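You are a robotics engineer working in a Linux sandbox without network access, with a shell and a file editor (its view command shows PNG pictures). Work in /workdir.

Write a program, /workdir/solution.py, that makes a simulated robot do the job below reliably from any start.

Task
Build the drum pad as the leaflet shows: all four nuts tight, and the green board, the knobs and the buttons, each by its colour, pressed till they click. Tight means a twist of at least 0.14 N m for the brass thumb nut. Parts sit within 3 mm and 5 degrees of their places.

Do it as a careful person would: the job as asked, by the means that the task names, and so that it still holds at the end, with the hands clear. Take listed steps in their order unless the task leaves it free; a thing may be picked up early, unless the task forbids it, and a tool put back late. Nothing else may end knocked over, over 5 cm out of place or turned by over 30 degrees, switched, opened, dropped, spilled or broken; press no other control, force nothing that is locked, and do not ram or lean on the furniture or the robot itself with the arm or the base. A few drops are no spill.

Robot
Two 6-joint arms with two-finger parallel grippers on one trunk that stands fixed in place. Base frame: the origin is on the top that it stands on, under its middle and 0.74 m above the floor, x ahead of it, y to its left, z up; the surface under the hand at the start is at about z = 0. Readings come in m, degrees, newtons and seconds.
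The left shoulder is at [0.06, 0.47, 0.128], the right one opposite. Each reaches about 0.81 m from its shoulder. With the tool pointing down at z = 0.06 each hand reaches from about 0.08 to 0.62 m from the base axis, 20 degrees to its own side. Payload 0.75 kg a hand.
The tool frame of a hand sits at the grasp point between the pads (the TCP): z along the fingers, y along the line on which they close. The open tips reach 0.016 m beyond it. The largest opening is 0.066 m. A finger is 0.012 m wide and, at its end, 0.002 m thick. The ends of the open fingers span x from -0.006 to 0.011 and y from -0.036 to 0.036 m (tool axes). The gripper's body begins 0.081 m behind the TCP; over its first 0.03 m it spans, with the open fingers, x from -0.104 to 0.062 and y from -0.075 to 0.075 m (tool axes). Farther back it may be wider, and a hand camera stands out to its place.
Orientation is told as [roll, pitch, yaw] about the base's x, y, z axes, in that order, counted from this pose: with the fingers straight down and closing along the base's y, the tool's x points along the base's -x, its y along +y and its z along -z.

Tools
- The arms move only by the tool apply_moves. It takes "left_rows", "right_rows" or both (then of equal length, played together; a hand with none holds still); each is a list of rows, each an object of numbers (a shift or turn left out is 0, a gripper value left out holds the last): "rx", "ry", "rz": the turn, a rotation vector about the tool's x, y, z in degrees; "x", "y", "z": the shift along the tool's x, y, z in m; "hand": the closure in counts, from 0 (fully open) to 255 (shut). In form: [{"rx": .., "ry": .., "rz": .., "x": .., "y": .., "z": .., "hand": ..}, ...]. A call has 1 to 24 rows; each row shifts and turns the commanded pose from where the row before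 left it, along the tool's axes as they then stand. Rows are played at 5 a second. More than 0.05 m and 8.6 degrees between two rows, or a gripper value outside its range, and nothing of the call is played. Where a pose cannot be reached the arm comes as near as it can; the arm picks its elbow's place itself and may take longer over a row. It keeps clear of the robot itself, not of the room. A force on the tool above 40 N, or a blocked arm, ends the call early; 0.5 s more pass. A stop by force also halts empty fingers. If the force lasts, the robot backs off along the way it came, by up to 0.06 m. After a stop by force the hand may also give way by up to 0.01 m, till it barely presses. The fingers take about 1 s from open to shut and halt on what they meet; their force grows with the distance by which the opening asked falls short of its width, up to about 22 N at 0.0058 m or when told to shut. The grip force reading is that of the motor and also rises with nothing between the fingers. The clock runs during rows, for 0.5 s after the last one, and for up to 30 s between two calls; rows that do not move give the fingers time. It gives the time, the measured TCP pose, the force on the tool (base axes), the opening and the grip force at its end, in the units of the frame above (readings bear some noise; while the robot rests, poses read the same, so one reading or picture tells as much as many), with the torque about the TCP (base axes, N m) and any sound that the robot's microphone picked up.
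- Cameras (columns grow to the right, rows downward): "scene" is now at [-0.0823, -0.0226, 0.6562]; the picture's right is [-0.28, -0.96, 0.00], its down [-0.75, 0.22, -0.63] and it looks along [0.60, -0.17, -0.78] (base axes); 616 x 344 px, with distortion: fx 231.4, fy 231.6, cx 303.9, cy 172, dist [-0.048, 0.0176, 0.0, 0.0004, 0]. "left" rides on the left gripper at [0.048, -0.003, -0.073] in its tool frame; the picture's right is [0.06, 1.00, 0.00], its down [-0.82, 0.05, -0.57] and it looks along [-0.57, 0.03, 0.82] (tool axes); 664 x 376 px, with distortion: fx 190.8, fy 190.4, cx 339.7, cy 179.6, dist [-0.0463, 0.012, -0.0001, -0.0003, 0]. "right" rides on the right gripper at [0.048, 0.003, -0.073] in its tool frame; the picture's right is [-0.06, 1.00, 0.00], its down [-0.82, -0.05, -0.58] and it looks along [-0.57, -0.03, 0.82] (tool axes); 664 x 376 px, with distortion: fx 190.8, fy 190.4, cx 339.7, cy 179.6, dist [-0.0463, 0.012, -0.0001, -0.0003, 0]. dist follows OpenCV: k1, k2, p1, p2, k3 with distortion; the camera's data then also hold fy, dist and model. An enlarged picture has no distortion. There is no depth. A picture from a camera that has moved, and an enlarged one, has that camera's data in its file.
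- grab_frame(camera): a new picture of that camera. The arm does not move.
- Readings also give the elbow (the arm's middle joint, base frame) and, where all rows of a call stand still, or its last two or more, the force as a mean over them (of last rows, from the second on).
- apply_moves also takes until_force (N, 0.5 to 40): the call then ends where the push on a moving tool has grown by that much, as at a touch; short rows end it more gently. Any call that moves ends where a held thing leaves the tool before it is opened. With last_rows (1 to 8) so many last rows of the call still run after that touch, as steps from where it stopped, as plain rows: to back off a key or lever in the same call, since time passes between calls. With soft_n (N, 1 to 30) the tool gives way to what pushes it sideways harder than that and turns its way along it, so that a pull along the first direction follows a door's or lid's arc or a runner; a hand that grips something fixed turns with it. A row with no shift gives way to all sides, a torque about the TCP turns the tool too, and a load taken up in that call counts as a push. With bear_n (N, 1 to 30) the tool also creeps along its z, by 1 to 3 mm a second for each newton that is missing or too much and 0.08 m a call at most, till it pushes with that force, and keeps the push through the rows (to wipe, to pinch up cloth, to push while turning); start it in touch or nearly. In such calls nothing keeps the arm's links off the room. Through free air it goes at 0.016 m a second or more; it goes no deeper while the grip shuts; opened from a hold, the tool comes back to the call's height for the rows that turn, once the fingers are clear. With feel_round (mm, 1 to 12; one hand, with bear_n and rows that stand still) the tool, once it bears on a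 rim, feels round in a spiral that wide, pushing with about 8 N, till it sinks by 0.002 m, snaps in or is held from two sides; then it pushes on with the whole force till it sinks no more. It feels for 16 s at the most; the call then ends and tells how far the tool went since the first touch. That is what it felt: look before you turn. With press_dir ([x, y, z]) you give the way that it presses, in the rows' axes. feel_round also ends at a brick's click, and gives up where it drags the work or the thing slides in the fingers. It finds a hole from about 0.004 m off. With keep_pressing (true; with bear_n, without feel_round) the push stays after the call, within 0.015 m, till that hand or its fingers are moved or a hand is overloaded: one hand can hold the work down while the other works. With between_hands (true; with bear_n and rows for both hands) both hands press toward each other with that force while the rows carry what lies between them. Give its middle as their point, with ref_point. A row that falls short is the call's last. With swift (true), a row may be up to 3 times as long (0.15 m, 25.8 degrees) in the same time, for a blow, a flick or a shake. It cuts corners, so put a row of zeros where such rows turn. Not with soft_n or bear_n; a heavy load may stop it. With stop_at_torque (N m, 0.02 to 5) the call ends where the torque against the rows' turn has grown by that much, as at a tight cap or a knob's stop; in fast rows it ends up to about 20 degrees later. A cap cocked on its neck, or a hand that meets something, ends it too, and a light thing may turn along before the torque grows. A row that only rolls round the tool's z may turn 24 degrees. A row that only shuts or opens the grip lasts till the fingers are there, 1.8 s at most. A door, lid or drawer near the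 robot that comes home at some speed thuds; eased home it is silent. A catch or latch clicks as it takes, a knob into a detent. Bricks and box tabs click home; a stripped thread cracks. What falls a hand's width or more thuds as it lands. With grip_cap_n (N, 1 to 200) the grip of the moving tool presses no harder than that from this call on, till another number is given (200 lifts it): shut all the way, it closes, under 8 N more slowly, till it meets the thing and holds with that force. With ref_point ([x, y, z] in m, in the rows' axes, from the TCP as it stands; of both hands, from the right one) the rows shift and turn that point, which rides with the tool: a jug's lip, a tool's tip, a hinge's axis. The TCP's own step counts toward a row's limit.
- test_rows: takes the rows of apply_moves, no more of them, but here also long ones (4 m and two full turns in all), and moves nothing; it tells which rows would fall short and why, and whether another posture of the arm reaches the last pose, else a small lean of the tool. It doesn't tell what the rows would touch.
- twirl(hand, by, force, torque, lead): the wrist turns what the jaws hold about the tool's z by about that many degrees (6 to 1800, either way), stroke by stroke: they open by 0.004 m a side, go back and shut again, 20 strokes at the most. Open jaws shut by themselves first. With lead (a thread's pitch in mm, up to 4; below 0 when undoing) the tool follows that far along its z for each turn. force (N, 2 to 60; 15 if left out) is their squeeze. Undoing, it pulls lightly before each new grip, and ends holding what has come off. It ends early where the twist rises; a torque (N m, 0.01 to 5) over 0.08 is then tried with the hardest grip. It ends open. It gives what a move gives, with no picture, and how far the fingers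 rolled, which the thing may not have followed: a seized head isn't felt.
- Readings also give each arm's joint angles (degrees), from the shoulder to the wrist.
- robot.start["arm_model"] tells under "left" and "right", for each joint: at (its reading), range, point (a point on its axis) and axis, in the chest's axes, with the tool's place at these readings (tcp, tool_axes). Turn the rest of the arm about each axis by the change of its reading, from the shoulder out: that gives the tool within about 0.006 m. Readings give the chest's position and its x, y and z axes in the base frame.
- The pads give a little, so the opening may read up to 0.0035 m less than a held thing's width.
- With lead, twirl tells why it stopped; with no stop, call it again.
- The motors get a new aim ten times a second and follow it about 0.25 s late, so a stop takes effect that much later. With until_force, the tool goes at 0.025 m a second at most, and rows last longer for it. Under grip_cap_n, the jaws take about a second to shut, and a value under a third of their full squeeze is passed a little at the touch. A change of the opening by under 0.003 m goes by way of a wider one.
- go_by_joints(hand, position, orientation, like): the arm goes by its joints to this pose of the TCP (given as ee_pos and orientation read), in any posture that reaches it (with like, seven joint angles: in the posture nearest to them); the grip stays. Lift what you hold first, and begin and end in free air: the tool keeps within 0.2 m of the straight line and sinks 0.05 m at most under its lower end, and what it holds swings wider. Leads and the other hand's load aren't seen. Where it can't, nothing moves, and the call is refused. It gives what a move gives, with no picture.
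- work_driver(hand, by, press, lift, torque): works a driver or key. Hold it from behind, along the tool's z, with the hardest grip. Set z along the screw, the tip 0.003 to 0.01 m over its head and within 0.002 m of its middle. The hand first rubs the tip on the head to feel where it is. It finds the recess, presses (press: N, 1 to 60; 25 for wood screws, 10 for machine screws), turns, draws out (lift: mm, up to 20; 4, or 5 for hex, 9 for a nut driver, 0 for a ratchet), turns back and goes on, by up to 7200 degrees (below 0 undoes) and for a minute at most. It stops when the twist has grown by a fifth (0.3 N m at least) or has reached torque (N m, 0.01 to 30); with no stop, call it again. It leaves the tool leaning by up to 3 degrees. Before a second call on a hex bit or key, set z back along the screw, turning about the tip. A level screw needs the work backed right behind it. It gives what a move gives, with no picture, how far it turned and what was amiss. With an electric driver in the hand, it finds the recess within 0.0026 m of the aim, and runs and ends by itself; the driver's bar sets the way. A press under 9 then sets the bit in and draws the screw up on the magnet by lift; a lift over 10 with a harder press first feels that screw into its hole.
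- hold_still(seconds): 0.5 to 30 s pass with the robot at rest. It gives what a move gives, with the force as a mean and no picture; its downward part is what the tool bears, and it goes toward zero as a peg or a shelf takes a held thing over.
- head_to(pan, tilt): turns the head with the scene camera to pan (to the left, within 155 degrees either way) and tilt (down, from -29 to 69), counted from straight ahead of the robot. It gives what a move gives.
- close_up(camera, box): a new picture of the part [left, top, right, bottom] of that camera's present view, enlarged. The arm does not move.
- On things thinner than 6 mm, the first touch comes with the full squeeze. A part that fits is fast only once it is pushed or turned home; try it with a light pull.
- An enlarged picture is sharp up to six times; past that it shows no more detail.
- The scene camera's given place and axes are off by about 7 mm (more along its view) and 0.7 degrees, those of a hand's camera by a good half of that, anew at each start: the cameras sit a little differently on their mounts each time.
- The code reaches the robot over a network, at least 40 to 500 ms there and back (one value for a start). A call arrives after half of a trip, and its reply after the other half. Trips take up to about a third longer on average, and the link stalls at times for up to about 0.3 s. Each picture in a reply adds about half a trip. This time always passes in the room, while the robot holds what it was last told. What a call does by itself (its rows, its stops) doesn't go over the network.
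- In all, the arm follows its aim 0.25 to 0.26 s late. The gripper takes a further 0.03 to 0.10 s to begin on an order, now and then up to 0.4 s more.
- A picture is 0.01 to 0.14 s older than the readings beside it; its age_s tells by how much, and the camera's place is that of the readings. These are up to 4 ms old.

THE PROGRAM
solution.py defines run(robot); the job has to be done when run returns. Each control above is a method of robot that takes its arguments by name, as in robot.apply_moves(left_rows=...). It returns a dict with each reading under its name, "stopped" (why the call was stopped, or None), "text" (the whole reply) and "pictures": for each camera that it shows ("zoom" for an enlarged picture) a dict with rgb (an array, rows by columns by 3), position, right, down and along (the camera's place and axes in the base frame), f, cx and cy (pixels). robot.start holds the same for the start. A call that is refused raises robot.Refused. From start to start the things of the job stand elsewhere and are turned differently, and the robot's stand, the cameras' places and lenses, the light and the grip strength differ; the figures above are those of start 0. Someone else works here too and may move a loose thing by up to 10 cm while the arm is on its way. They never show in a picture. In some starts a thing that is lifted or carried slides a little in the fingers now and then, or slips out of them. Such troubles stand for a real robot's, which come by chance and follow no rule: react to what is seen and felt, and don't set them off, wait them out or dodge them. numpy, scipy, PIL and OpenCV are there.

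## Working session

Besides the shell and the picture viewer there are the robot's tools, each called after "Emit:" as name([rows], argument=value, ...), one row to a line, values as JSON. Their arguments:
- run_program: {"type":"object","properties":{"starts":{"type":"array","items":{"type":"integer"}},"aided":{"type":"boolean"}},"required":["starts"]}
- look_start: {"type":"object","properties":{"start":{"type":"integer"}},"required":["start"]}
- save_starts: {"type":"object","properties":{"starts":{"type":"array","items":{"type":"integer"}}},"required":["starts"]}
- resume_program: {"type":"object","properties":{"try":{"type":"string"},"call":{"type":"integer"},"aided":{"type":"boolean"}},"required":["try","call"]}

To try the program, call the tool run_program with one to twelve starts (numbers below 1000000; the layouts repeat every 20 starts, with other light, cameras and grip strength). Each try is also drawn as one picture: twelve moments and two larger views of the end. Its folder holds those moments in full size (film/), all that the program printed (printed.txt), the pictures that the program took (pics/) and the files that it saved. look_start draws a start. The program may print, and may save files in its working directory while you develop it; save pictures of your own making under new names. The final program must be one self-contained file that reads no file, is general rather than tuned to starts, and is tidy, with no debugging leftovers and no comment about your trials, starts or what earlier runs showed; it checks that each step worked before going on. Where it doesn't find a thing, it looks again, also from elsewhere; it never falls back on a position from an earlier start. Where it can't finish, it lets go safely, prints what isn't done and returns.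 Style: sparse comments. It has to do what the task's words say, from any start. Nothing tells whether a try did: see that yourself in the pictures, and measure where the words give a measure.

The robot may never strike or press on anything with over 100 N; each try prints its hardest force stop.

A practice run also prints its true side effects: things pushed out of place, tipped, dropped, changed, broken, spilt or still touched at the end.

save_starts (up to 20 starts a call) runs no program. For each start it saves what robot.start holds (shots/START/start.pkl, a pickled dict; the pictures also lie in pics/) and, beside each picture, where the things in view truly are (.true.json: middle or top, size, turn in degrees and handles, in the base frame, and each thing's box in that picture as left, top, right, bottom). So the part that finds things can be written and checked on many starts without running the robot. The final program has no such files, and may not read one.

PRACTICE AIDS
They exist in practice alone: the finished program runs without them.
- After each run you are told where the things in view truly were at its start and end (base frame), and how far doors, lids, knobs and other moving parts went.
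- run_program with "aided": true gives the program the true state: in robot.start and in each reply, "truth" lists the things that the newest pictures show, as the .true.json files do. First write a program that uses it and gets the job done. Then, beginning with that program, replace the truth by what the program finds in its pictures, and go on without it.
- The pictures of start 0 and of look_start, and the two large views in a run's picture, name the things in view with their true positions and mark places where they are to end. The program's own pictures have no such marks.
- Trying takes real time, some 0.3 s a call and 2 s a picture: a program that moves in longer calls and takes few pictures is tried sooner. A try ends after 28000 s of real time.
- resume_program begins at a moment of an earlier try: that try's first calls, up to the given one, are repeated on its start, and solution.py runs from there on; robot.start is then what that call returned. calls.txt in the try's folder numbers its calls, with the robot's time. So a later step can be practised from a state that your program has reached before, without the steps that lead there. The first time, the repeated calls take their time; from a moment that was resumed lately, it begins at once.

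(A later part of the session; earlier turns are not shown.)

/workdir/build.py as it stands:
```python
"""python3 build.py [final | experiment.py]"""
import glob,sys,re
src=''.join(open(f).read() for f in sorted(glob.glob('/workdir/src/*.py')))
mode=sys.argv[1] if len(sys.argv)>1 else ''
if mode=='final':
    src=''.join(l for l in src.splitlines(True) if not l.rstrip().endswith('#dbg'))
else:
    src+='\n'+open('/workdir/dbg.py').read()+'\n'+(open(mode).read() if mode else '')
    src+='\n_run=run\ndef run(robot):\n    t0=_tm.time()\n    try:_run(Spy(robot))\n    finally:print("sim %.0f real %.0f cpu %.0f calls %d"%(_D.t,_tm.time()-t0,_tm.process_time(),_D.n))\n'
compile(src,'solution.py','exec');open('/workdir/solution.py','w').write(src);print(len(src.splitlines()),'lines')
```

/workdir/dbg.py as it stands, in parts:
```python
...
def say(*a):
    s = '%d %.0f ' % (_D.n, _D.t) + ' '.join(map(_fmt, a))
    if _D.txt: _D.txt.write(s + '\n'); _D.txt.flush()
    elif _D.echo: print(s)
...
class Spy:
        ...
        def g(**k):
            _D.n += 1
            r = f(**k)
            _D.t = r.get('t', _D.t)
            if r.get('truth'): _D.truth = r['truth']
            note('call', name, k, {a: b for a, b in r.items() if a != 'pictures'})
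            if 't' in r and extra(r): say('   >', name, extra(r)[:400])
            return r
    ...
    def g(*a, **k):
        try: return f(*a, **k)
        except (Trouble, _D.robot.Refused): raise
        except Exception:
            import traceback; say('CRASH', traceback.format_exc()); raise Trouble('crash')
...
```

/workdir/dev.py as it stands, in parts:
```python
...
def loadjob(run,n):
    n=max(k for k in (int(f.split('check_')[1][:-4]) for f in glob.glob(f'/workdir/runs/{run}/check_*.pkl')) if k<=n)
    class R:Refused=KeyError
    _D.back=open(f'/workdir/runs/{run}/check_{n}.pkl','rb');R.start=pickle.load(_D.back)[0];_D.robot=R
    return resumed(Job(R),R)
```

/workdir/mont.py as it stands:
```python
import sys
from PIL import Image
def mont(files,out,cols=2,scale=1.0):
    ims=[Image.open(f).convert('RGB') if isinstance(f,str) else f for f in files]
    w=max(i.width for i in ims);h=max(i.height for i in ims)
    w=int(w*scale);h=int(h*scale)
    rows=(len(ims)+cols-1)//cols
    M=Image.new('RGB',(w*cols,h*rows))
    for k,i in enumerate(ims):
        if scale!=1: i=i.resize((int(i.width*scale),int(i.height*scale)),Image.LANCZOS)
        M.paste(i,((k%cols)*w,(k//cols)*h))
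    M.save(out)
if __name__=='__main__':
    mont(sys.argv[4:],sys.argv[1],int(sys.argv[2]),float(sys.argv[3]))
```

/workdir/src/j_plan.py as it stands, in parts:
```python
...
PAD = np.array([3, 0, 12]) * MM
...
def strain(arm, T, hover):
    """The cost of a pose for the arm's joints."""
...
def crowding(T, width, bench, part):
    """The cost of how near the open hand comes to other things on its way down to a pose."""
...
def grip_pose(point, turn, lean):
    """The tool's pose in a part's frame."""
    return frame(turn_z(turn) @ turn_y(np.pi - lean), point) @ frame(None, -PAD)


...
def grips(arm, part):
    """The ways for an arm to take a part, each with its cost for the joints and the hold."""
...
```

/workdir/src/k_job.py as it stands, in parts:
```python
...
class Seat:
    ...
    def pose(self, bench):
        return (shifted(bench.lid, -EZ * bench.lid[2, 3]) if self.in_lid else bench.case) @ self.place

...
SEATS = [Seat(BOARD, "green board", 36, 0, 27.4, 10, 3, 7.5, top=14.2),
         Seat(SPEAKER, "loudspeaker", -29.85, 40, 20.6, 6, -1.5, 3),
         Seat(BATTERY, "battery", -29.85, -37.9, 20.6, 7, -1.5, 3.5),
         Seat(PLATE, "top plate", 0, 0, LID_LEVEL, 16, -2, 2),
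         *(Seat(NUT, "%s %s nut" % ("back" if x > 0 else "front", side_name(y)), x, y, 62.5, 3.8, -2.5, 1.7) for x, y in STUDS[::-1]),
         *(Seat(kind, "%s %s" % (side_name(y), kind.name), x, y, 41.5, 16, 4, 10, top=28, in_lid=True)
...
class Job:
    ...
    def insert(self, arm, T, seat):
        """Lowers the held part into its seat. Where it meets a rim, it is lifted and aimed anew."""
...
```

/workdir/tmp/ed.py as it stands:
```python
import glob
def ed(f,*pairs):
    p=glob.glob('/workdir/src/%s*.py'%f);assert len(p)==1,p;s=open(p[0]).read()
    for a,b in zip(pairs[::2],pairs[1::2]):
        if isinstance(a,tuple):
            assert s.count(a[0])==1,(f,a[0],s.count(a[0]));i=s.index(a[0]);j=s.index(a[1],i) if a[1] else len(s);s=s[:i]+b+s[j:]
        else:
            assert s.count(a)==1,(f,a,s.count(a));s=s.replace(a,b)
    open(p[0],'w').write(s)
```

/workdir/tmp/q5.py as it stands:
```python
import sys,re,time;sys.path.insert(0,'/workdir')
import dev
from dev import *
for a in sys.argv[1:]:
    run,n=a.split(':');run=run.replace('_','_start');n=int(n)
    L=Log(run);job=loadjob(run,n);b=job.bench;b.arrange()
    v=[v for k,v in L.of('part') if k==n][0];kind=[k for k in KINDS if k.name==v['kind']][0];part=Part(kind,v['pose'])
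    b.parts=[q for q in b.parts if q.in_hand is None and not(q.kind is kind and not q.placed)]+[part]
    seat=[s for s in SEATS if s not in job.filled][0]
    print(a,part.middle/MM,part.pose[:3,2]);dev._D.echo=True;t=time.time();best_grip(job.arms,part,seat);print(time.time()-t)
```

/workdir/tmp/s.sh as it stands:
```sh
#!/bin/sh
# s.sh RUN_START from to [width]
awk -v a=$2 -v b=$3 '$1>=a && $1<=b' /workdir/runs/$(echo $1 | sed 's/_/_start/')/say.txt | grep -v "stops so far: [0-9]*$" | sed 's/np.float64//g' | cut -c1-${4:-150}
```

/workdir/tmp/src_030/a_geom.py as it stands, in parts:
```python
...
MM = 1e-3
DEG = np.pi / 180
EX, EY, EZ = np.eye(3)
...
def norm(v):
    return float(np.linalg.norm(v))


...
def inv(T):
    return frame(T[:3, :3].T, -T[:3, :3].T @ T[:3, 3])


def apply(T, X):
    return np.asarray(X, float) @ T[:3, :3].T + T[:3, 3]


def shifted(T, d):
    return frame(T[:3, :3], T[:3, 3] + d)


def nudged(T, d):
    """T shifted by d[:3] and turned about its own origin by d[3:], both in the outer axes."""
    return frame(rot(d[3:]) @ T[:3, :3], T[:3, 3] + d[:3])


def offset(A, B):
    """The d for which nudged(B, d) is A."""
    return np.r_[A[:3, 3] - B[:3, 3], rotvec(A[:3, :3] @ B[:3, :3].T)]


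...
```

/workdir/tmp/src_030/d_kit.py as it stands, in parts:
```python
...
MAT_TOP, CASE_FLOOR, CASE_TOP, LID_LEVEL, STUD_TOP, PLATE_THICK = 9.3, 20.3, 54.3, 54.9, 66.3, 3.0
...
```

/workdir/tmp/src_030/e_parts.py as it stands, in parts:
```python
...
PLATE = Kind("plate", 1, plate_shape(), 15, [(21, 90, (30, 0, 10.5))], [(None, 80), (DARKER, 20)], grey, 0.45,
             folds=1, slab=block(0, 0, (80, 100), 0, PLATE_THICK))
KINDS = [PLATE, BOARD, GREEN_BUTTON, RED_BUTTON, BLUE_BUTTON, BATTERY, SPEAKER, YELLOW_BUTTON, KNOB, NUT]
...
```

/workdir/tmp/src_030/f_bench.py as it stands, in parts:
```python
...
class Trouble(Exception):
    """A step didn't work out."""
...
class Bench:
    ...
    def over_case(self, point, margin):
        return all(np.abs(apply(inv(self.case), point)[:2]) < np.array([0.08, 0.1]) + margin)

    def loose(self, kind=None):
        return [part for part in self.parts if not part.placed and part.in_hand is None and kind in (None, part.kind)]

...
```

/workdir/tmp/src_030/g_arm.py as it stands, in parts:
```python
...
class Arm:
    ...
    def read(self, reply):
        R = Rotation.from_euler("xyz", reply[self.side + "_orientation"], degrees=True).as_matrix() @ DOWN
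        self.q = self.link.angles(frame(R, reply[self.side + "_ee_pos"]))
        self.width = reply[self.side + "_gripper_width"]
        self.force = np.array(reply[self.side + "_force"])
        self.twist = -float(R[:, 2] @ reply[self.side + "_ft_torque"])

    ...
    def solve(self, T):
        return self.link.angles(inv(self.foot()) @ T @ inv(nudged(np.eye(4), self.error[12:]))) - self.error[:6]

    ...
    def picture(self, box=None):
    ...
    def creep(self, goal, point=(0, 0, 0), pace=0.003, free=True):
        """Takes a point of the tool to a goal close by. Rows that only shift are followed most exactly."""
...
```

```bash
cd /workdir; cat > tmp/q6.py <<'E'
import sys;sys.path.insert(0,'/workdir')
import dev
from dev import *
job=loadjob('031_start173',173);b=job.bench
for p in b.parts: print(p.kind.name,p.middle/MM,p.placed,round(p.merit,2))
seat=SEATS[3];part=b.loose(PLATE)[0]
for arm in job.arms:
  for lean in range(-10,31,5):
    ih=inv(grip_pose(PLATE.grips[0][2],270*DEG,lean*DEG))
    T=shifted(seat.pose(b),EZ*seat.drop)@inv(ih)
    print(arm.side,lean,arm.solve(T)/DEG,strain(arm,T,seat.entry+.018),crowding(T,.03,b,part))
E
python3 tmp/q6.py; cat src/i_find.py
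```

```text
board [35.55 -0.29 48.9 ] True 0.71
speaker [20.57 -6.99 62.3 ] False 0.71
speaker [-30.26  39.76  28.6 ] True 0.67
plate [  1.32 232.96  26.79] False 0.88
knob [  -6.48 -142.35   16.89] False 0.74
knob [ -38.47 -271.03   21.67] False 0.74
red button [-257.25  -92.94   12.99] False 0.7
nut [-246.68   47.58    5.69] False 0.7
yellow button [ -86.04 -383.2    17.18] False 0.67
nut [-165.17  -60.71   14.88] False 0.64
nut [-159.62   32.47   14.25] False 0.64
red button [ -65.16 -209.48   22.14] False 0.63
green button [ -61.14 -165.27   22.29] False 0.63
nut [-128.03  -83.89   15.03] False 0.62
blue button [-156.06 -337.75   21.3 ] False 0.59
yellow button [-218.24 -209.35   16.46] False 0.54
battery [-30.32 -38.14  28.85] True 0.74
left -10 [-55.58  56.31  38.24   3.19  92.41  30.3 ] 0.07992973411159571 inf
left -5 [-54.51  51.87  45.9    0.53  84.96  31.12] 0.08015695687590178 inf
left 0 [-53.37  48.03  52.6   -2.3   77.96  32.54] 0.08963881657600559 inf
left 5 [-52.17  44.66  58.66  -5.43  71.29  34.57] 0.11057387779187633 inf
left 10 [-50.89  41.7   64.21  -8.99  64.92  37.28] 0.147252995223573 inf
left 15 [-49.56  39.13  69.36 -13.16  58.86  40.8 ] 0.20684752372962653 inf
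left 20 [-48.19  36.92  74.15 -18.13  53.18  45.27] 0.3008141208057048 inf
left 25 [-46.77  35.09  78.61 -24.12  47.97  50.91] 0.44688732874204234 inf
left 30 [-45.34  33.64  82.75 -31.37  43.41  57.95] 0.6711170822665695 inf
right -10 [ 56.18  60.87  29.41   9.43  80.35 144.49] 2.518091231094507 inf
right -5 [ 57.16  68.84  13.52   6.58  92.38 146.26] inf inf
right 0 [ 58.09  75.78   0.01   3.95 103.19 147.04] inf inf
right 5 [ 58.98  76.17   0.01   1.32 107.11 147.22] inf inf
right 10 [ 59.82  76.67   0.01  -1.28 110.95 147.2 ] inf inf
right 15 [ 60.61  77.29   0.01  -3.89 114.71 146.99] inf inf
right 20 [ 61.35  78.     0.01  -6.53 118.39 146.58] inf inf
right 25 [ 62.03  78.81   0.01  -9.24 121.99 145.97] inf inf
right 30 [ 62.66  79.69   0.01 -12.04 125.5  145.12] inf inf


# ---------------------------------------------------------------- finding parts in pictures

LIKELY, CERTAIN = 0.39, 0.55


def edge_field(pic):
    """At each pixel the direction of the edge there, as a doubled angle, fading out where it is faint."""
    gx, gy = slopes(pic.lab)
    field = np.dstack([(gx * gx - gy * gy).sum(2), 2 * (gx * gy).sum(2)])
    field *= (~pic.hidden / (np.linalg.norm(field, axis=2) + 6.0))[..., None]
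    return cv2.GaussianBlur(field, (0, 0), 0.8)


def best_shift(pic, field, shape, T, reach):
    """How well a shape matches within reach pixels of pose T, and the pose at which it does."""
    _, uv, normal, _, _, weight = traced(pic, shape, inv(pic.cam) @ T)
    corner = np.clip(uv.round().astype(int) - reach, 0, pic.w - 2 * reach - 1)
    windows = np.lib.stride_tricks.sliding_window_view(field, (2 * reach + 1,) * 2, (0, 1))[corner[:, 1], corner[:, 0]]
    doubled = np.stack([normal[:, 0] ** 2 - normal[:, 1] ** 2, 2 * normal[:, 0] * normal[:, 1]], 1)
    match = np.tensordot(np.float32(doubled * weight[:, None]), windows, 2) / (weight.sum() + 12)
    v, u = np.unravel_index(match.argmax(), match.shape)
    return match[v, u], shifted(T, pic.cam[:3, :2] @ [u - reach, v - reach] * norm(T[:3, 3] - pic.cam[:3, 3]) / pic.f[0])


def silhouette(pic, hulls):
    mask = np.zeros((pic.h, pic.w), np.uint8)
    for hull in hulls:
        cv2.fillConvexPoly(mask, cv2.convexHull(np.int32(pic.pixels(hull).round())), 1)
    return mask > 0


def refine(pic, kind, pose, prior, blocks=()):
    """Fits a part near a pose, first by its colour's edges and then by any."""
    views, centre, cover = [(pic, pic.cam)], frame(None, kind.middle), Edges(blocks=blocks).at(inv(pose))
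    rough = fit(views, (kind.shape + cover).at(inv(centre)), pose @ centre, prior, [4, 3, 2.5])
    found = fit(views, (kind.plain + cover).at(inv(centre)), pose @ centre, prior, [2, 1.5, 1.5], guess=rough.pose)
    return Part(kind, found.pose @ inv(centre), found.share * found.count / (found.count + 10))


def patch_of(pic, kind, point, slack, blocks, detail=1.0, decoys=()):
    """The part of a picture round a place where a part may be, less the decoys and the blocks in front."""
    patch = pic.patch(point, kind.radius + slack + 6 * kind.grain, kind.grain / detail)
    eye = patch.cam[:3, 3]
    for masks, depth in (([b for b in blocks if b[0][2, 3] + b[1][-1] > point[2]], 1), (decoys, 2)):
        sightline = np.linspace(eye, eye + depth * (point - eye), 40 * depth)
        masks = [b for b in masks if distance([b], sightline).min() < kind.radius + slack + 0.01]
        if masks:
            X = apply(patch.cam, patch.rays(np.dstack(np.mgrid[:patch.h, :patch.w][::-1])) * depth * norm(point - eye))
            patch.hidden |= ndimage.binary_dilation(behind(masks, X.reshape(-1, 3), eye).reshape(patch.h, patch.w))
    return patch


def at_height(eye, point, z):
    return eye + (point - eye) * (eye[2] - z) / (eye[2] - point[2])


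def perches(kind, point, eye, bench):
    """The places where a part may be that is seen toward a point."""
    levels = np.array([30, 42, CASE_TOP] if bench.lid is None else [49, 58]) * MM if kind is bench.strayed else []
    places = [at_height(eye, point, level + kind.middle[2]) for level in levels]
    places = [point] + [there for there in places if bench.over_case(there, 0.5 * kind.radius)]
    return [there for there in places if not behind(bench.walls, there[None] + 0.015 * EZ, eye)[0]]


def locate(pic, kind, point, slack, bench, known=None):
    """The part of this kind that best explains the picture within slack of a point.

    A known part is sought more thoroughly, and is more readily taken to lie as it did.
    A strayed part may lie at any tilt, and on the case at any height.
    """
    strayed = kind is bench.strayed
    perched = strayed and bench.over_case(point, 0.5 * kind.radius)
    decoys = [] if known else bench.decoys + bench.part_blocks(bench.loose())
    patch = patch_of(pic, kind, point, slack, bench.walls + (bench.part_blocks([known]) if known else []), decoys=decoys)
    field, eye, reach, tries = edge_field(patch), patch.cam[:3, 3], int(slack / kind.grain), []
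    slants = (20,) * (strayed or kind is BOARD) if kind.folds else (25, 50, 130, 155) * (strayed or bool(known))
    for tilt in kind.rests + slants:
        poses = [kind.at(R, point if perched else at_height(eye, point, bench.level(point) + kind.height(R))) for R in kind.attitudes(tilt)]
        tries += sorted((best_shift(patch, field, kind.shape, T, reach) for T in poses), key=lambda t: -t[0])[:2]
    if known:
        tries.append(best_shift(patch, field, kind.shape, known.pose, reach))
    best = max(match for match, _ in tries)
    if best < 0.25:
        return Part(kind, tries[0][1])

    def fitted(poses):
        return [judged(patch, field, refine(patch, kind, T, spread((10, 10, 8 if known or kind.folds else 2), 15))) for T in poses]

    def credit(part):
        same = bool(known and known.examined and angle_between(part.pose[:3, 2], known.pose[:3, 2]) < 20 * DEG)
        side_on = kind is KNOB and abs(unit(part.middle - eye) @ part.pose[:3, 2]) < 0.3
        unrest = min(12, *abs(part.tilt / DEG - np.array(kind.rests)))
        return part.merit + same * (0.04 + 0.15 * side_on) + 0.01 * np.cos(part.tilt) - 0.003 * unrest

    parts = fitted(T for match, T in tries if match > 0.65 * best)
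    for _ in range(2 if known else strayed):
        pose = max(parts, key=credit).pose
        parts += fitted(best_shift(patch, field, kind.shape, T, 4)[1] for T in kind.tipped(pose, 14 * DEG) + [pose])
    first = max(parts, key=credit)
    second = max((p for p in parts if angle_between(p.pose[:3, 2], first.pose[:3, 2]) > 40 * DEG), key=credit, default=None)
    if known and second and credit(second) > credit(first) - 0.12:
        parts = [first, second]
        closer = np.array([rested(pic, part, bench).merit for part in parts])
        for part, lack in zip(parts, closer.max() - closer):
            part.merit -= lack
    for p in parts: p.credit = credit(p)  #dbg
    max(parts, key=credit).__dict__.update(patch=patch, match=best, rivals=parts)  #dbg
    return max(parts, key=credit)


def judged(patch, field, part):
    """Rates a fitted part by the directions of the picture's edges as well, and by its colour."""
    kind = part.kind
    inside = silhouette(patch, [apply(part.pose, hull) for hull in kind.hulls])
    shown = inside & ~patch.hidden
    coloured = kind.colour(to_lab(patch.rgb)[shown]).sum() / max(shown.sum(), 0.6 * inside.sum(), 1)
    part.merit = (part.merit + best_shift(patch, field, kind.shape, part.pose, 0)[0]) / 2 * min(coloured / kind.coloured, 1)
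    return part


def rested(pic, part, bench):
    """Refits a part in more detail, as lying still on the bench if it nearly does."""
    kind, R = part.kind, part.pose[:3, :3]
    slant = min(np.array(kind.rests) * DEG - part.tilt, key=abs)
    lies = abs(slant) < (3 if kind.folds else 11) * DEG
    pose = kind.at(rot(unit(np.cross(EZ, R[:, 2])) * slant * lies) @ R, part.middle)
    steps = np.linspace(-2.5 if bench.over_case(part.middle, 0) else -9, 5, 71)[:, None] * MM * unit(part.middle - pic.cam[:3, 3])
    gaps = np.abs(distance(bench.floors, apply(pose, kind.corners) + steps[:, None]).min(1))
    touches = gaps.min() < 0.2 * MM
    prior = spread((3, 3, pic.height_doubt / MM if touches else 3), (0.5, 0.5, 5) if lies and not kind.folds else 5)
    patch = patch_of(pic, kind, part.middle, 0.004, bench.walls, 1.7)
    return judged(patch, edge_field(patch), refine(patch, kind, shifted(pose, steps[gaps.argmin()] * touches), prior))


def near_pose(pic, kind, poses, prior, blocks=(), slack=0.006):
    """The part as found within slack of one of these poses."""
    patch = patch_of(pic, kind, apply(poses[0], kind.middle), slack, [])
    field = edge_field(patch)
    tries = [best_shift(patch, field, kind.shape + Edges(blocks=blocks).at(inv(T)), T, int(slack / kind.grain)) for T in poses]
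    rough = max((refine(patch, kind, T, prior, blocks) for T in poses[:1] + [T for _, T in tries]), key=lambda part: part.merit)
    fine = refine(patch_of(pic, kind, rough.middle, 0.004, [], 1.7), kind, rough.pose, prior, blocks)
    return Part(kind, fine.pose, rough.merit)


class TopView:
    """Pictures laid together on a level grid at the height of the parts."""

    def __init__(self, pics, centre, radius):
        self.pics, self.grain = pics, 1.8 * MM
        n = int(radius / self.grain)
        self.grid = centre + np.dstack([*np.mgrid[-n:n + 1, -n:n + 1], np.zeros((2 * n + 1,) * 2)]) * self.grain
        self.lab, self.source = np.zeros(self.grid.shape, np.float32), np.zeros(self.grid.shape[:2], int)
        best = np.full(self.source.shape, -np.inf)
        for k, pic in enumerate(pics):
            uv = pic.pixels(self.grid)
            margin = np.minimum(uv, [pic.w, pic.h] - uv).min(2)
            better = margin > best
            self.lab[better], self.source[better], best[better] = sample(pic.lab, uv)[better], k, margin[better]

    def spots(self, kind, tone, radius):
        """Places of a kind's colour that stand out from nearly all sides, the clearest first, each with its picture."""
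        size = radius * MM / self.grain
        skip = int(size / 6) + 1
        lab, size = self.lab[::skip, ::skip], size / skip
        like = np.float32(kind.colour(lab))
        value = np.float32(lab @ unit(tone)) if tone else 50 * like
        outer = cv2.GaussianBlur(value, (0, 0), size / 4)
        around = [np.roll(outer, np.int32(np.round(1.8 * size * heading(a)[:2])), (0, 1)) for a in np.arange(8) * 45 * DEG]
        lead = cv2.GaussianBlur(value, (0, 0), size / 2) - np.sort(around, 0)[-3:].mean(0)
        lead *= cv2.GaussianBlur(like, (0, 0), size / 2 + 1) > 0.06
        peaks = np.argwhere((lead == ndimage.maximum_filter(lead, int(2 * size) + 5)) & (lead > 2.5))
        for i, j in peaks[np.argsort(-lead[tuple(peaks.T)])] * skip:
            if self.pics[self.source[i, j]].sees(self.grid[i, j]):
                yield self.pics[self.source[i, j]], self.grid[i, j]

    def clutter(self, bench):
        """Points that cover whatever large thing lies on the bare bench, at a guess of its height."""
        bare = (np.abs(self.grid[..., :2]) > np.add(MAT_HALF, 12) * MM).any(2)
        odd = bare & (np.linalg.norm(self.lab[..., 1:] - np.median(self.lab[bare][:, 1:], 0), axis=2) > 13)
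        depth = (ndimage.distance_transform_edt(ndimage.binary_closing(odd, iterations=3)) * self.grain)[::8, ::8]
        points = self.grid[::8, ::8] * [1, 1, 0] + EZ * np.minimum(depth + 0.015, 0.06)[..., None]
        points = points[depth > 0.02]
        return points[~behind(bench.walls, points * [1, 1, 0] + 0.01 * EZ, self.pics[0].cam[:3, 3])]


def search(pics, kinds, centre, radius, bench, patience=5):
    """The loose parts of these kinds that the pictures show round a place."""
    view, fixed, found = TopView(pics, centre, radius), [part for part in bench.parts if part not in bench.loose()], []
    for kind in kinds:
        wanted, tried = kind.count - sum(part.kind is kind for part in fixed), []
        taken = [b for part in fixed + [p for p in found if p.merit > CERTAIN] for b in part.blocks()]
        spots = [[(pic, point, perches(kind, point, pic.cam[:3, 3], bench)) for pic, point in islice(view.spots(kind, *cue), 40)]
                 for cue in kind.cues]
        rows = [[spot for spot in row if spot[2] and distance(taken, np.array(spot[2])).min() > 0.004 and bench.in_reach(spot[1])]
                [:wanted + patience] for row in spots]
        for pic, point, places in filter(None, chain(*zip_longest(*rows))):
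            certain = [part for part in found if part.kind is kind and part.merit > CERTAIN]
            if len(certain) >= wanted:
                break
            if all(norm((point - other)[:2]) > 0.5 * kind.radius for other in tried + [part.middle for part in certain]):
                tried.append(point)
                part = max((locate(pic, kind, there, 0.45 * kind.radius + 0.008, bench) for there in places), key=lambda p: p.merit)
                misses = sum(blank.kind is kind and blank.overlaps(part) for blank in bench.blanks)
                if part.merit > LIKELY + 0.15 * misses and not any(part.overlaps(other) for other in certain + fixed):
                    found.append(part)
    kept = []
    for part in sorted(found, key=lambda p: -p.merit):
        if sum(other.kind is part.kind for other in kept + fixed) < part.kind.count and not any(part.overlaps(other) for other in kept):
            kept.append(part)
    return kept
```

```bash
cd /workdir; python3 - <<'E'
import glob,re,numpy as np
v=[]
for f in glob.glob('runs/02[5-9]*/say.txt')+glob.glob('runs/03*/say.txt'):
    L=[l for l in open(f).read().split('\n') if ' > ' not in l]
    for i,l in enumerate(L[:-1]):
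        m=re.match(r'\d+ \d+ +creep \[(.*)\] miss \[(.*)\]$',l)
        if m and '  at ' not in L[i+1]:
            a,b=[np.array(g.split(),float) for g in m.groups()]
            v.append((np.linalg.norm(b),f[5:-8],l,L[i+1][:40]))
v.sort(reverse=True);print(len(v),np.percentile([x[0] for x in v],[50,90,99,99.5]))
for x in [x for x in v if x[1] not in('031_start173','031_start172')][:25]: print(x[1:])
E
```

```text
6677 [1.02956301 2.33666429 5.95803531 6.40662906]
('029_start180', '1064 1530   creep [0.2 -1.4 -6.5] miss [-11.8 10.0 3.4]', '1065 1530 aimed [-10.2 11.5 15.9 4.1 -0.')
('025_start130', '242 403   creep [0.0 0.0 2.1] miss [0.7 -0.8 10.0]', '244 404 nut 0.52 [63.5 86.1 58.6] 0.09 E')
('025_start129', '595 841   creep [0.4 0.5 7.7] miss [0.3 0.2 9.8]', '596 843   creep [-0.3 -0.2 -9.8] miss [-')
('025_start121', '603 767   creep [1.4 0.8 8.0] miss [0.1 1.2 8.6]', '604 768   creep [-0.1 -1.2 -8.6] miss [1')
('029_start179', '197 275   creep [-0.6 1.7 4.2] miss [0.9 -0.6 7.7]', '198 277   creep [-0.9 0.6 -7.7] miss [0.')
('029_start180', '1061 1525   creep [-1.5 -1.4 -6.5] miss [1.3 3.0 6.9]', '1062 1527   creep [-1.3 -3.0 -6.9] miss ')
('029_start180', '191 263   creep [-0.5 2.5 -9.1] miss [-0.2 1.4 -7.5]', '192 264   creep [0.2 -1.4 7.5] miss [-0.')
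('029_start180', '1062 1527   creep [-1.3 -3.0 -6.9] miss [1.5 2.1 7.1]', '1063 1529   creep [-1.5 -2.1 -7.1] miss ')
('029_start175', '1046 1485   creep [1.3 -1.6 -6.4] miss [0.1 3.4 6.5]', '1047 1487   creep [-0.1 -3.4 -6.5] miss ')
('029_start175', '1048 1488   creep [0.2 -2.5 -6.4] miss [0.7 2.7 6.5]', '1049 1490   creep [-0.7 -2.7 -6.5] miss ')
('029_start175', '1026 1459   creep [-2.2 0.2 -6.2] miss [2.8 1.1 6.4]', '1027 1461   creep [-2.8 -1.1 -6.4] miss ')
('029_start175', '1049 1490   creep [-0.7 -2.7 -6.5] miss [0.8 2.4 6.6]', '1050 1490 aimed [0.8 1.2 19.1 4.5 -2.5 0')
('029_start180', '1042 1502   creep [0.5 -1.6 -5.8] miss [1.0 3.2 6.2]', '1043 1504   creep [-1.0 -3.2 -6.2] miss ')
('029_start175', '1039 1477   creep [0.1 -1.8 -6.5] miss [0.9 2.1 6.6]', '1040 1477 aimed [0.9 3.3 19.1 3.8 -1.7 0')
('029_start175', '1036 1472   creep [1.3 -2.1 -6.1] miss [-0.4 2.8 6.3]', '1037 1474   creep [0.4 -2.8 -6.3] miss [')
('029_start175', '1047 1487   creep [-0.1 -3.4 -6.5] miss [-0.2 2.5 6.4]', '1048 1488   creep [0.2 -2.5 -6.4] miss [')
('029_start180', '1051 1513   creep [-0.3 -2.3 -6.1] miss [0.9 3.7 5.7]', '1052 1514   creep [-0.9 -3.7 -5.7] miss ')
('029_start175', '1038 1475   creep [0.6 -1.6 -6.1] miss [-0.1 1.8 6.5]', '1039 1477   creep [0.1 -1.8 -6.5] miss [')
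('029_start180', '262 379   creep [-0.7 0.3 3.3] miss [0.1 1.0 6.6]', '263 380   creep [-0.1 -1.0 -6.6] miss [0')
('029_start180', '1063 1529   creep [-1.5 -2.1 -7.1] miss [-0.2 1.4 6.5]', '1064 1530   creep [0.2 -1.4 -6.5] miss [')
('029_start180', '1043 1504   creep [-1.0 -3.2 -6.2] miss [0.4 2.5 6.1]', '1044 1505   creep [-0.4 -2.5 -6.1] miss ')
('029_start175', '1016 1447   creep [-0.3 -1.3 -6.1] miss [1.0 2.7 5.9]', '1017 1449   creep [-1.0 -2.7 -5.9] miss ')
('029_start175', '1028 1463   creep [-2.3 -0.5 -6.1] miss [1.8 0.0 6.3]', '1029 1464   creep [-1.8 -0.0 -6.3] miss ')
('029_start175', '1027 1461   creep [-2.8 -1.1 -6.4] miss [2.3 0.5 6.1]', '1028 1463   creep [-2.3 -0.5 -6.1] miss ')
('029_start175', '1029 1464   creep [-1.8 -0.0 -6.3] miss [1.7 0.2 6.3]', '1030 1464 aimed [0.5 0.2 18.8 2.1 -1.2 -')
```

```bash
cd /workdir; python3 - <<'E'
import glob,re,numpy as np,collections
c=collections.defaultdict(list)
for f in glob.glob('runs/02[1-9]*/say.txt')+glob.glob('runs/03*/say.txt'):
    L=[l for l in open(f).read().split('\n') if ' > ' not in l]
    for i,l in enumerate(L[:-1]):
        m=re.match(r'(\d+) \d+ +creep \[(.*)\] miss \[(.*)\]$',l)
        if m and '  at ' not in L[i+1]:
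            a,b=[np.array(g.split(),float) for g in m.groups()[1:]]
            if min(-a[2],b[2])>4: c[f[5:-8]].append((m.group(1),float(min(-a[2],b[2]))))
for k in sorted(c):print(k,c[k][:8])
E
cd tmp; python3 - <<'E'
from ed import ed
ed('f_bench',
"""            stale = [old for old in self.loose(kind) if not self.over_case(old.middle, 0)]
""","""            close = any(part.examined for part in seen if part.kind is kind)
            stale = [old for old in self.loose(kind) if close or not self.over_case(old.middle, 0)]
""")
ed('g_arm',
"""            if norm((apply(self.pose, point) - goal) * [1, 1, 0.4]) < within:
                break
            self.creep(goal, point)
""","""            off = apply(self.pose, point) - goal
            if norm(off * [1, 1, 0.4]) < within:
                break
            if min(off[2], self.creep(goal, point)[2]) > 0.006:
                raise Trouble("the %s arm met something" % self.side)
""")
ed('e_parts',
'''"""merit tells how well it explained its picture. in_hand is its pose in the tool's frame while it is held."""''',
'''"""merit tells how well it explained its picture. While it is held, in_hand is its pose in the tool's frame,
    and source the pose that it was taken from."""''',
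"self.in_hand, self.examined, self.placed, self.failures = None, False, False, 0",
"self.in_hand, self.source, self.examined, self.placed, self.failures = None, None, False, False, 0")
ed('j_plan',
'''"""The tool pose for setting a held part on a free spot of the mat, from where taker can go on."""''',
'''"""The tool pose for setting a held part on a free spot of the mat, from where taker can go on, or else back."""''',
"""    options = []
    for k in np.argsort(np.where(room > 0.012, costs, np.inf))[:25]:
""","""    options = []
    for k in [k for k in np.argsort(costs) if room[k] > 0.012][:25]:
""",
"""    if choice is None:
        raise Trouble("there is no room to set the %s down" % kind.name)
    return choice[0]""","""    return choice[0] if choice else part.source @ inv(part.in_hand)""",
"""            onward[grip.key] = min(staged, direct + ((lean - 13) / 20) ** 2)
""","""            x, y, z = (apply(in_hand, part.kind.corners) - PAD).T
            overhangs = ((np.abs(x) < 0.011) & (np.abs(y) > grip.width / 2 + 0.004) & (z < 0.003)).any()
            onward[grip.key] = np.inf if overhangs else min(staged, direct + ((lean - 13) / 20) ** 2)
""")
ed('k_job',
"""        part.in_hand, arm.held = nudged(meant, offset(got, meant) * [1, 0, 1, 0, 1, 0]), part
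""","""        part.in_hand, part.source, arm.held = nudged(meant, offset(got, meant) * [1, 0, 1, 0, 1, 0]), part.pose, part
""",
"""        pose = T @ part.in_hand
        T = shifted(T, EZ * (MAT_TOP * MM - apply(pose, part.kind.corners)[:, 2].min()))
""","")
E
cd ..; cat > tmp/q7.py <<'E'
import sys;sys.path.insert(0,'/workdir')
from dev import *
for kind in KINDS:
  for k,(w,turn,pt) in enumerate(kind.grips):
    bad=[]
    for lean in range(-180,180,5):
      for a in ([0,.3] if turn is None else [turn*DEG,(turn+180)*DEG]):
        x,y,z=(apply(inv(grip_pose(pt,a,lean*DEG)),kind.corners)-PAD).T
        if ((np.abs(x) < 0.011) & (np.abs(y) > w / 2 + 0.004) & (z < 0.003)).any(): bad.append(lean)
    ok=[l for l in range(-180,180,5) if l not in bad]
    print(kind.name,k,ok[0],ok[-1],len(ok))
E
python3 tmp/q7.py;  grep -h "grip \(speaker\|board\)" runs/02[5-9]*/say.txt runs/03*/say.txt | awk '{print $4,$7,$8}' | sort | uniq -c | tr '\n' ';'
```

```text
021_start81 [('331', 5.9), ('332', 5.6), ('333', 4.5), ('364', 5.3)]
021_start82 [('1085', 5.2)]
021_start83 [('150', 8.9), ('487', 5.6), ('488', 5.2)]
025_start137 [('510', 6.2), ('511', 6.0)]
029_start173 [('331', 4.2)]
029_start175 [('996', 5.8), ('997', 5.8), ('998', 5.5), ('999', 5.4), ('1006', 5.9), ('1007', 5.9), ('1008', 6.0), ('1009', 6.1)]
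029_start180 [('1001', 4.9), ('1002', 4.8), ('1003', 4.8), ('1004', 4.8), ('1011', 4.8), ('1012', 4.8), ('1013', 4.8), ('1014', 4.8)]
030_start190 [('209', 4.4)]
031_start172 [('108', 14.2), ('125', 13.7), ('142', 13.9), ('159', 14.0), ('176', 13.9), ('193', 14.2)]
031_start173 [('200', 4.9), ('238', 4.8), ('253', 4.2), ('267', 4.6), ('282', 5.0), ('296', 5.0), ('311', 4.8), ('327', 4.3)]
031_start174 [('306', 4.7)]
031_start177 [('186', 5.5)]
     47 board 0, 10,;     77 board 0, 15,;     18 board 0, 20,;      8 board 0, 5,;      1 board 1, 15,;      3 board 1, 20,;      1 board 1, 25,;      7 board 1, 30,;      1 board None ;      4 speaker 0, -165,;      1 speaker 0, -170,;      2 speaker 0, -180,;     41 speaker 0, 10,;     57 speaker 0, 15,;     36 speaker 0, 20,;      6 speaker 0, 25,;      8 speaker 0, 30,;      2 speaker 0, 5,;     31 speaker None ;Traceback (most recent call last):
  File "/workdir/tmp/q7.py", line 11, in <module>
    print(kind.name,k,ok[0],ok[-1],len(ok))
                      ~~^^^
IndexError: list index out of range
```

```bash
cd /workdir; cd tmp; python3 - <<'E'
from ed import ed
ed('j_plan',"(np.abs(y) > grip.width / 2 + 0.004) & (z < 0.003)","(np.abs(np.abs(y) - grip.width / 2 - 0.008) < 0.004) & (z < 0.003)")
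ed('g_arm',"self.creep(goal, point)[2]) > 0.006:","self.creep(goal, point)[2]) > 0.007:")
E
cd ..; sed -i 's|(np.abs(y) > w / 2 + 0.004)|(np.abs(np.abs(y) - w / 2 - 0.008) < 0.004)|' tmp/q7.py; python3 tmp/q7.py; grep -c "grip speaker inf" runs/02[5-9]*/say.txt runs/03*/say.txt | grep -v ":0"; python3 tmp/q5.py 031_172:103 031_184:131; tmp/s.sh 021_83 146 153 150; cat tmp/res.py
```

```text
plate 0 -180 175 72
board 0 -65 65 27
board 1 -180 175 72
green button 0 -180 175 72
red button 0 -180 175 72
blue button 0 -180 175 72
battery 0 -180 175 72
battery 1 -180 175 72
speaker 0 -70 70 27
speaker 1 -180 175 72
yellow button 0 -180 175 72
knob 0 -180 175 72
nut 0 -180 175 72
runs/027_start147/say.txt:11
runs/027_start148/say.txt:11
runs/027_start151/say.txt:8
runs/031_start180/say.txt:1
031_172:103 [  39.83 -184.86   17.25] [-0.  0. -1.]
0 0 grip speaker 50.66 ('right', 1, -180, np.float64(0.0), np.float64(47.5), 0.012) [45.2 40.7 73.9 0.3 68.0 30.6]
2.3794057369232178
031_184:131 [ 43.56 -70.25  43.7 ] [-0.52  0.85  0.07]
0 0 grip battery 21.54 ('right', 1, -40, np.float64(3.141592653589793), np.float64(9.6), 0.006) [68.0 52.8 60.4 -34.2 96.5 134.6]
0.7760648727416992
146 207   creep [0.4 -0.5 2.6] miss [-0.6 0.1 1.3]
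150 213   creep [-0.4 1.0 -8.9] miss [1.4 -1.9 9.3]
151 215   creep [-1.4 1.9 -9.3] miss [-0.1 0.4 -4.7]
152 217   creep [0.1 -0.4 4.7] miss [-0.6 0.7 -1.0]
153 218   creep [0.6 -0.7 1.0] miss [0.1 -0.0 0.6]
"""python3 tmp/res.py RUN CALL"""
import sys,glob
run,n=sys.argv[1],int(sys.argv[2])
n=max(k for k in (int(f.split('check_')[1][:-4]) for f in glob.glob(f'/workdir/runs/{run}/check_*.pkl')) if k<=n)
open('/workdir/tmp/resume'+run.split('start')[1],'w').write(f'/workdir/runs/{run}/check_{n}.pkl');print(run,n)
```

```bash
cd /workdir; cd tmp; python3 - <<'E'
from ed import ed
ed('g_arm',
"""        for _ in range(tries):
            off = apply(self.pose, point) - goal
""","""        blocked = 0
        for _ in range(tries):
            off = apply(self.pose, point) - goal
""",
"""            if min(off[2], self.creep(goal, point)[2]) > 0.007:
""","""            blocked += max(0, min(off[2], self.creep(goal, point)[2]))
            if blocked > 0.013:
""")
E
cd ..; python3 - <<'E'
import glob,re,numpy as np,collections
c=collections.defaultdict(list)
for f in glob.glob('runs/02[1-9]*/say.txt')+glob.glob('runs/03*/say.txt'):
    L=[l for l in open(f).read().split('\n') if ' > ' not in l];s=0;last=0
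    for i,l in enumerate(L[:-1]):
        m=re.match(r'(\d+) \d+ +creep \[(.*)\] miss \[(.*)\]$',l)
        if m and '  at ' not in L[i+1]:
            a,b=[np.array(g.split(),float) for g in m.groups()[1:]];n=int(m.group(1))
            s=(s if n==last+1 else 0)+max(0,min(-a[2],b[2]));last=n
            if s>9: c[f[5:-8]].append((n,round(float(s))))
for k in sorted(c):print(k,c[k][:8])
E
tmp/s.sh 021_81 326 338 150; python3 tmp/res.py 031_start172 90;  python3 tmp/res.py 031_start173 94; python3 build.py;  python3 tmp/mock.py 009_start18 | tail -1
```

```text
021_start81 [(332, 12), (333, 16), (334, 19), (365, 9), (366, 9), (367, 9)]
021_start83 [(488, 11), (489, 14), (490, 14), (593, 12), (594, 15)]
025_start137 [(511, 12)]
029_start175 [(997, 12), (998, 17), (999, 22), (1007, 12), (1008, 18), (1009, 24), (1017, 12), (1018, 18)]
029_start180 [(1002, 10), (1003, 14), (1004, 19), (1012, 10), (1013, 14), (1014, 19), (1022, 11), (1023, 17)]
029_start183 [(214, 10), (215, 12)]
031_start172 [(108, 14), (125, 14), (142, 14), (159, 14), (176, 14), (193, 14)]
326 468 hold 0.76 0.78 [-0.3 0.0 0.6 -0.1 -0.5 0.0] [3.0 0.0 11.6] 20.60 ERR[0.0 -0.7 -0.6] tilt 0/0 foot 50
326 468 way in 0.49 [-54.1 16.0 102.9 -4.6 49.2 -4.6]
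328 471 look left 1.56 0.84 159.93 [-0.2 0.3 -0.4 0.0 0.1 -0.0] True
329 471 hold 0.68 0.69 [-0.2 -0.0 0.3 0.0 -0.2 -0.0] [2.8 0.0 11.9] 20.60 ERR[0.6 -0.1 -0.3] tilt 0/0 foot 83
331 475   creep [-2.1 0.2 -6.3] miss [3.2 -3.3 5.9]
332 477   creep [-3.2 3.3 -5.9] miss [1.6 -0.9 5.6]
333 478   creep [-1.6 0.9 -5.6] miss [2.1 -1.8 4.5]
334 480   creep [-2.1 1.8 -4.5] miss [2.5 -2.1 3.2]
335 480 aimed [2.5 -2.1 8.5 -2.5 -2.1 0.1] ERR[0.4 -0.1 -2.5] tilt 3/15 foot 70
336 482   creep [-2.5 2.1 -7.3] miss [-4.3 5.1 -9.8]
336 482   at [-4.3 5.1 -8.6] 1.15 [0.7 0.9 14.5]
337 483   creep [4.3 -5.1 6.1] miss [-4.5 5.0 -6.1]
337 483   at [-4.5 5.0 -8.6] -2.50 [-6.5 10.5 18.8]
031_start172 90
031_start173 94
2306 lines
[] 1020.7000000000642 26.812997733
```

Emit:
resume_program(try="031_start172", call=90, aided=true)

```text
start 172: the program ran to its end; ended at 2081 s after 1075 calls; force stops 0; side effects: none; picture: runs/032_start172/film.png
truly, at the start (base frame, m): block battery middle [0.411, -0.189, 0.017], turned -77.0 degrees; small loudspeaker middle [0.405, -0.088, 0.017], turned -91.0 degrees; top plate middle [0.34, 0.282, 0.029], turned -90.0 degrees; encoder board middle [0.475, -0.18, 0.038], turned -90.0 degrees; brass thumb nut middle [0.139, 0.127, 0.007], turned 55.0 degrees; brass thumb nut middle [0.141, -0.018, 0.007], turned 27.0 degrees; brass thumb nut middle [0.195, 0.005, 0.016], turned 5.0 degrees; brass thumb nut middle [0.227, -0.06, 0.016], turned 56.0 degrees; yellow arcade button middle [0.114, -0.21, 0.014], turned -119.0 degrees; green arcade button middle [0.281, -0.095, 0.023], turned -17.0 degrees; yellow arcade button middle [0.252, -0.23, 0.023], turned -66.0 degrees; red arcade button middle [0.279, -0.183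, 0.023], turned -90.0 degrees; blue arcade button middle [0.229, -0.333, 0.014], turned 125.0 degrees; red arcade button middle [0.182, -0.085, 0.023], turned -89.0 degrees; encoder knob middle [0.343, -0.125, 0.018], turned -90.0 degrees; encoder knob middle [0.324, -0.186, 0.018], turned -173.0 degrees
truly, at the end (base frame, m): block battery middle [0.411, -0.189, 0.017], turned -77.0 degrees; small loudspeaker middle [0.353, -0.253, 0.017], turned -24.0 degrees; top plate middle [0.34, 0.282, 0.029], turned -90.0 degrees; encoder board middle [0.376, 0.05, 0.049], turned -90.0 degrees; brass thumb nut middle [0.139, 0.127, 0.007], turned 55.0 degrees; brass thumb nut middle [0.141, -0.018, 0.007], turned 27.0 degrees; brass thumb nut middle [0.195, 0.005, 0.016], turned 5.0 degrees; brass thumb nut middle [0.227, -0.06, 0.016], turned 56.0 degrees; yellow arcade button middle [0.114, -0.21, 0.014], turned -119.0 degrees; green arcade button middle [0.281, -0.095, 0.023], turned -17.0 degrees; yellow arcade button middle [0.252, -0.23, 0.023], turned -66.0 degrees; red arcade button middle [0.279, -0.183, 0.023], turned -90.0 degrees; blue arcade button middle [0.229, -0.333, 0.014], turned 125.0 degrees; red arcade button middle [0.182, -0.085, 0.023], turned -89.0 degrees; encoder knob middle [0.342, -0.125, 0.018], turned -89.0 degrees; encoder knob middle [0.324, -0.186, 0.018], turned -173.0 degrees
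loudspeaker: the speaker couldn't be taken the right way up
loudspeaker: the speaker couldn't be taken the right way up
loudspeaker: the speaker couldn't be taken the right way up
loudspeaker: the speaker couldn't be taken the right way up
loudspeaker: the speaker couldn't be taken the right way up
loudspeaker: the speaker couldn't be taken the right way up
loudspeaker: the speaker couldn't be taken the right way up
Not done: loudspeaker, battery, top plate, back left nut, front left nut, front right nut, back right nut, left yellow button, middle green button, right yellow button, left red button, middle blue button, right red button, left knob, right knob
sim 2080 real 3644 cpu 423 calls 1165
```

Emit:
resume_program(try="031_start173", call=94, aided=true)

```text
start 173: the program ran to its end; ended at 282 s after 93 calls; force stops 0; side effects: none; picture: runs/033_start173/film.png
truly, at the start (base frame, m): block battery middle [0.502, -0.286, 0.017], turned -151.0 degrees; small loudspeaker middle [0.397, -0.124, 0.017], turned 5.0 degrees; top plate middle [0.34, 0.282, 0.029], turned -90.0 degrees; encoder board middle [0.475, -0.18, 0.038], turned -90.0 degrees; brass thumb nut middle [0.093, 0.097, 0.007], turned 136.0 degrees; brass thumb nut middle [0.18, 0.082, 0.016], turned -108.0 degrees; brass thumb nut middle [0.175, -0.011, 0.016], turned -87.0 degrees; brass thumb nut middle [0.212, -0.034, 0.016], turned -90.0 degrees; yellow arcade button middle [0.123, -0.16, 0.014], turned -10.0 degrees; green arcade button middle [0.279, -0.115, 0.023], turned -90.0 degrees; yellow arcade button middle [0.256, -0.334, 0.014], turned 41.0 degrees; red arcade button middle [0.275, -0.159, 0.023], turned 2.0 degrees; blue arcade button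 middle [0.184, -0.287, 0.023], turned 142.0 degrees; red arcade button middle [0.083, -0.043, 0.014], turned 26.0 degrees; encoder knob middle [0.333, -0.092, 0.018], turned 58.0 degrees; encoder knob middle [0.304, -0.222, 0.018], turned -49.0 degrees
truly, at the end (base frame, m): block battery middle [0.31, 0.012, 0.029], turned -90.0 degrees; small loudspeaker middle [0.31, 0.09, 0.029], turned 32.0 degrees; top plate middle [0.34, 0.05, 0.063], turned -90.0 degrees; encoder board middle [0.376, 0.05, 0.049], turned -90.0 degrees; brass thumb nut middle [0.093, 0.097, 0.007], turned 136.0 degrees; brass thumb nut middle [0.18, 0.082, 0.016], turned -108.0 degrees; brass thumb nut middle [0.175, -0.011, 0.016], turned -87.0 degrees; brass thumb nut middle [0.212, -0.034, 0.016], turned -90.0 degrees; yellow arcade button middle [0.123, -0.16, 0.014], turned -10.0 degrees; green arcade button middle [0.279, -0.115, 0.023], turned -90.0 degrees; yellow arcade button middle [0.256, -0.334, 0.014], turned 41.0 degrees; red arcade button middle [0.275, -0.159, 0.023], turned 2.0 degrees; blue arcade button middle [0.184, -0.287, 0.023], turned 142.0 degrees; red arcade button middle [0.083, -0.043, 0.014], turned 26.0 degrees; encoder knob middle [0.333, -0.092, 0.018], turned 58.0 degrees; encoder knob middle [0.304, -0.222, 0.018], turned -49.0 degrees
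Stopped: until
Not done: back left nut, front left nut, front right nut, back right nut, left yellow button, middle green button, right yellow button, left red button, middle blue button, right red button, left knob, right knob
sim 282 real 322 cpu 9 calls 187
```

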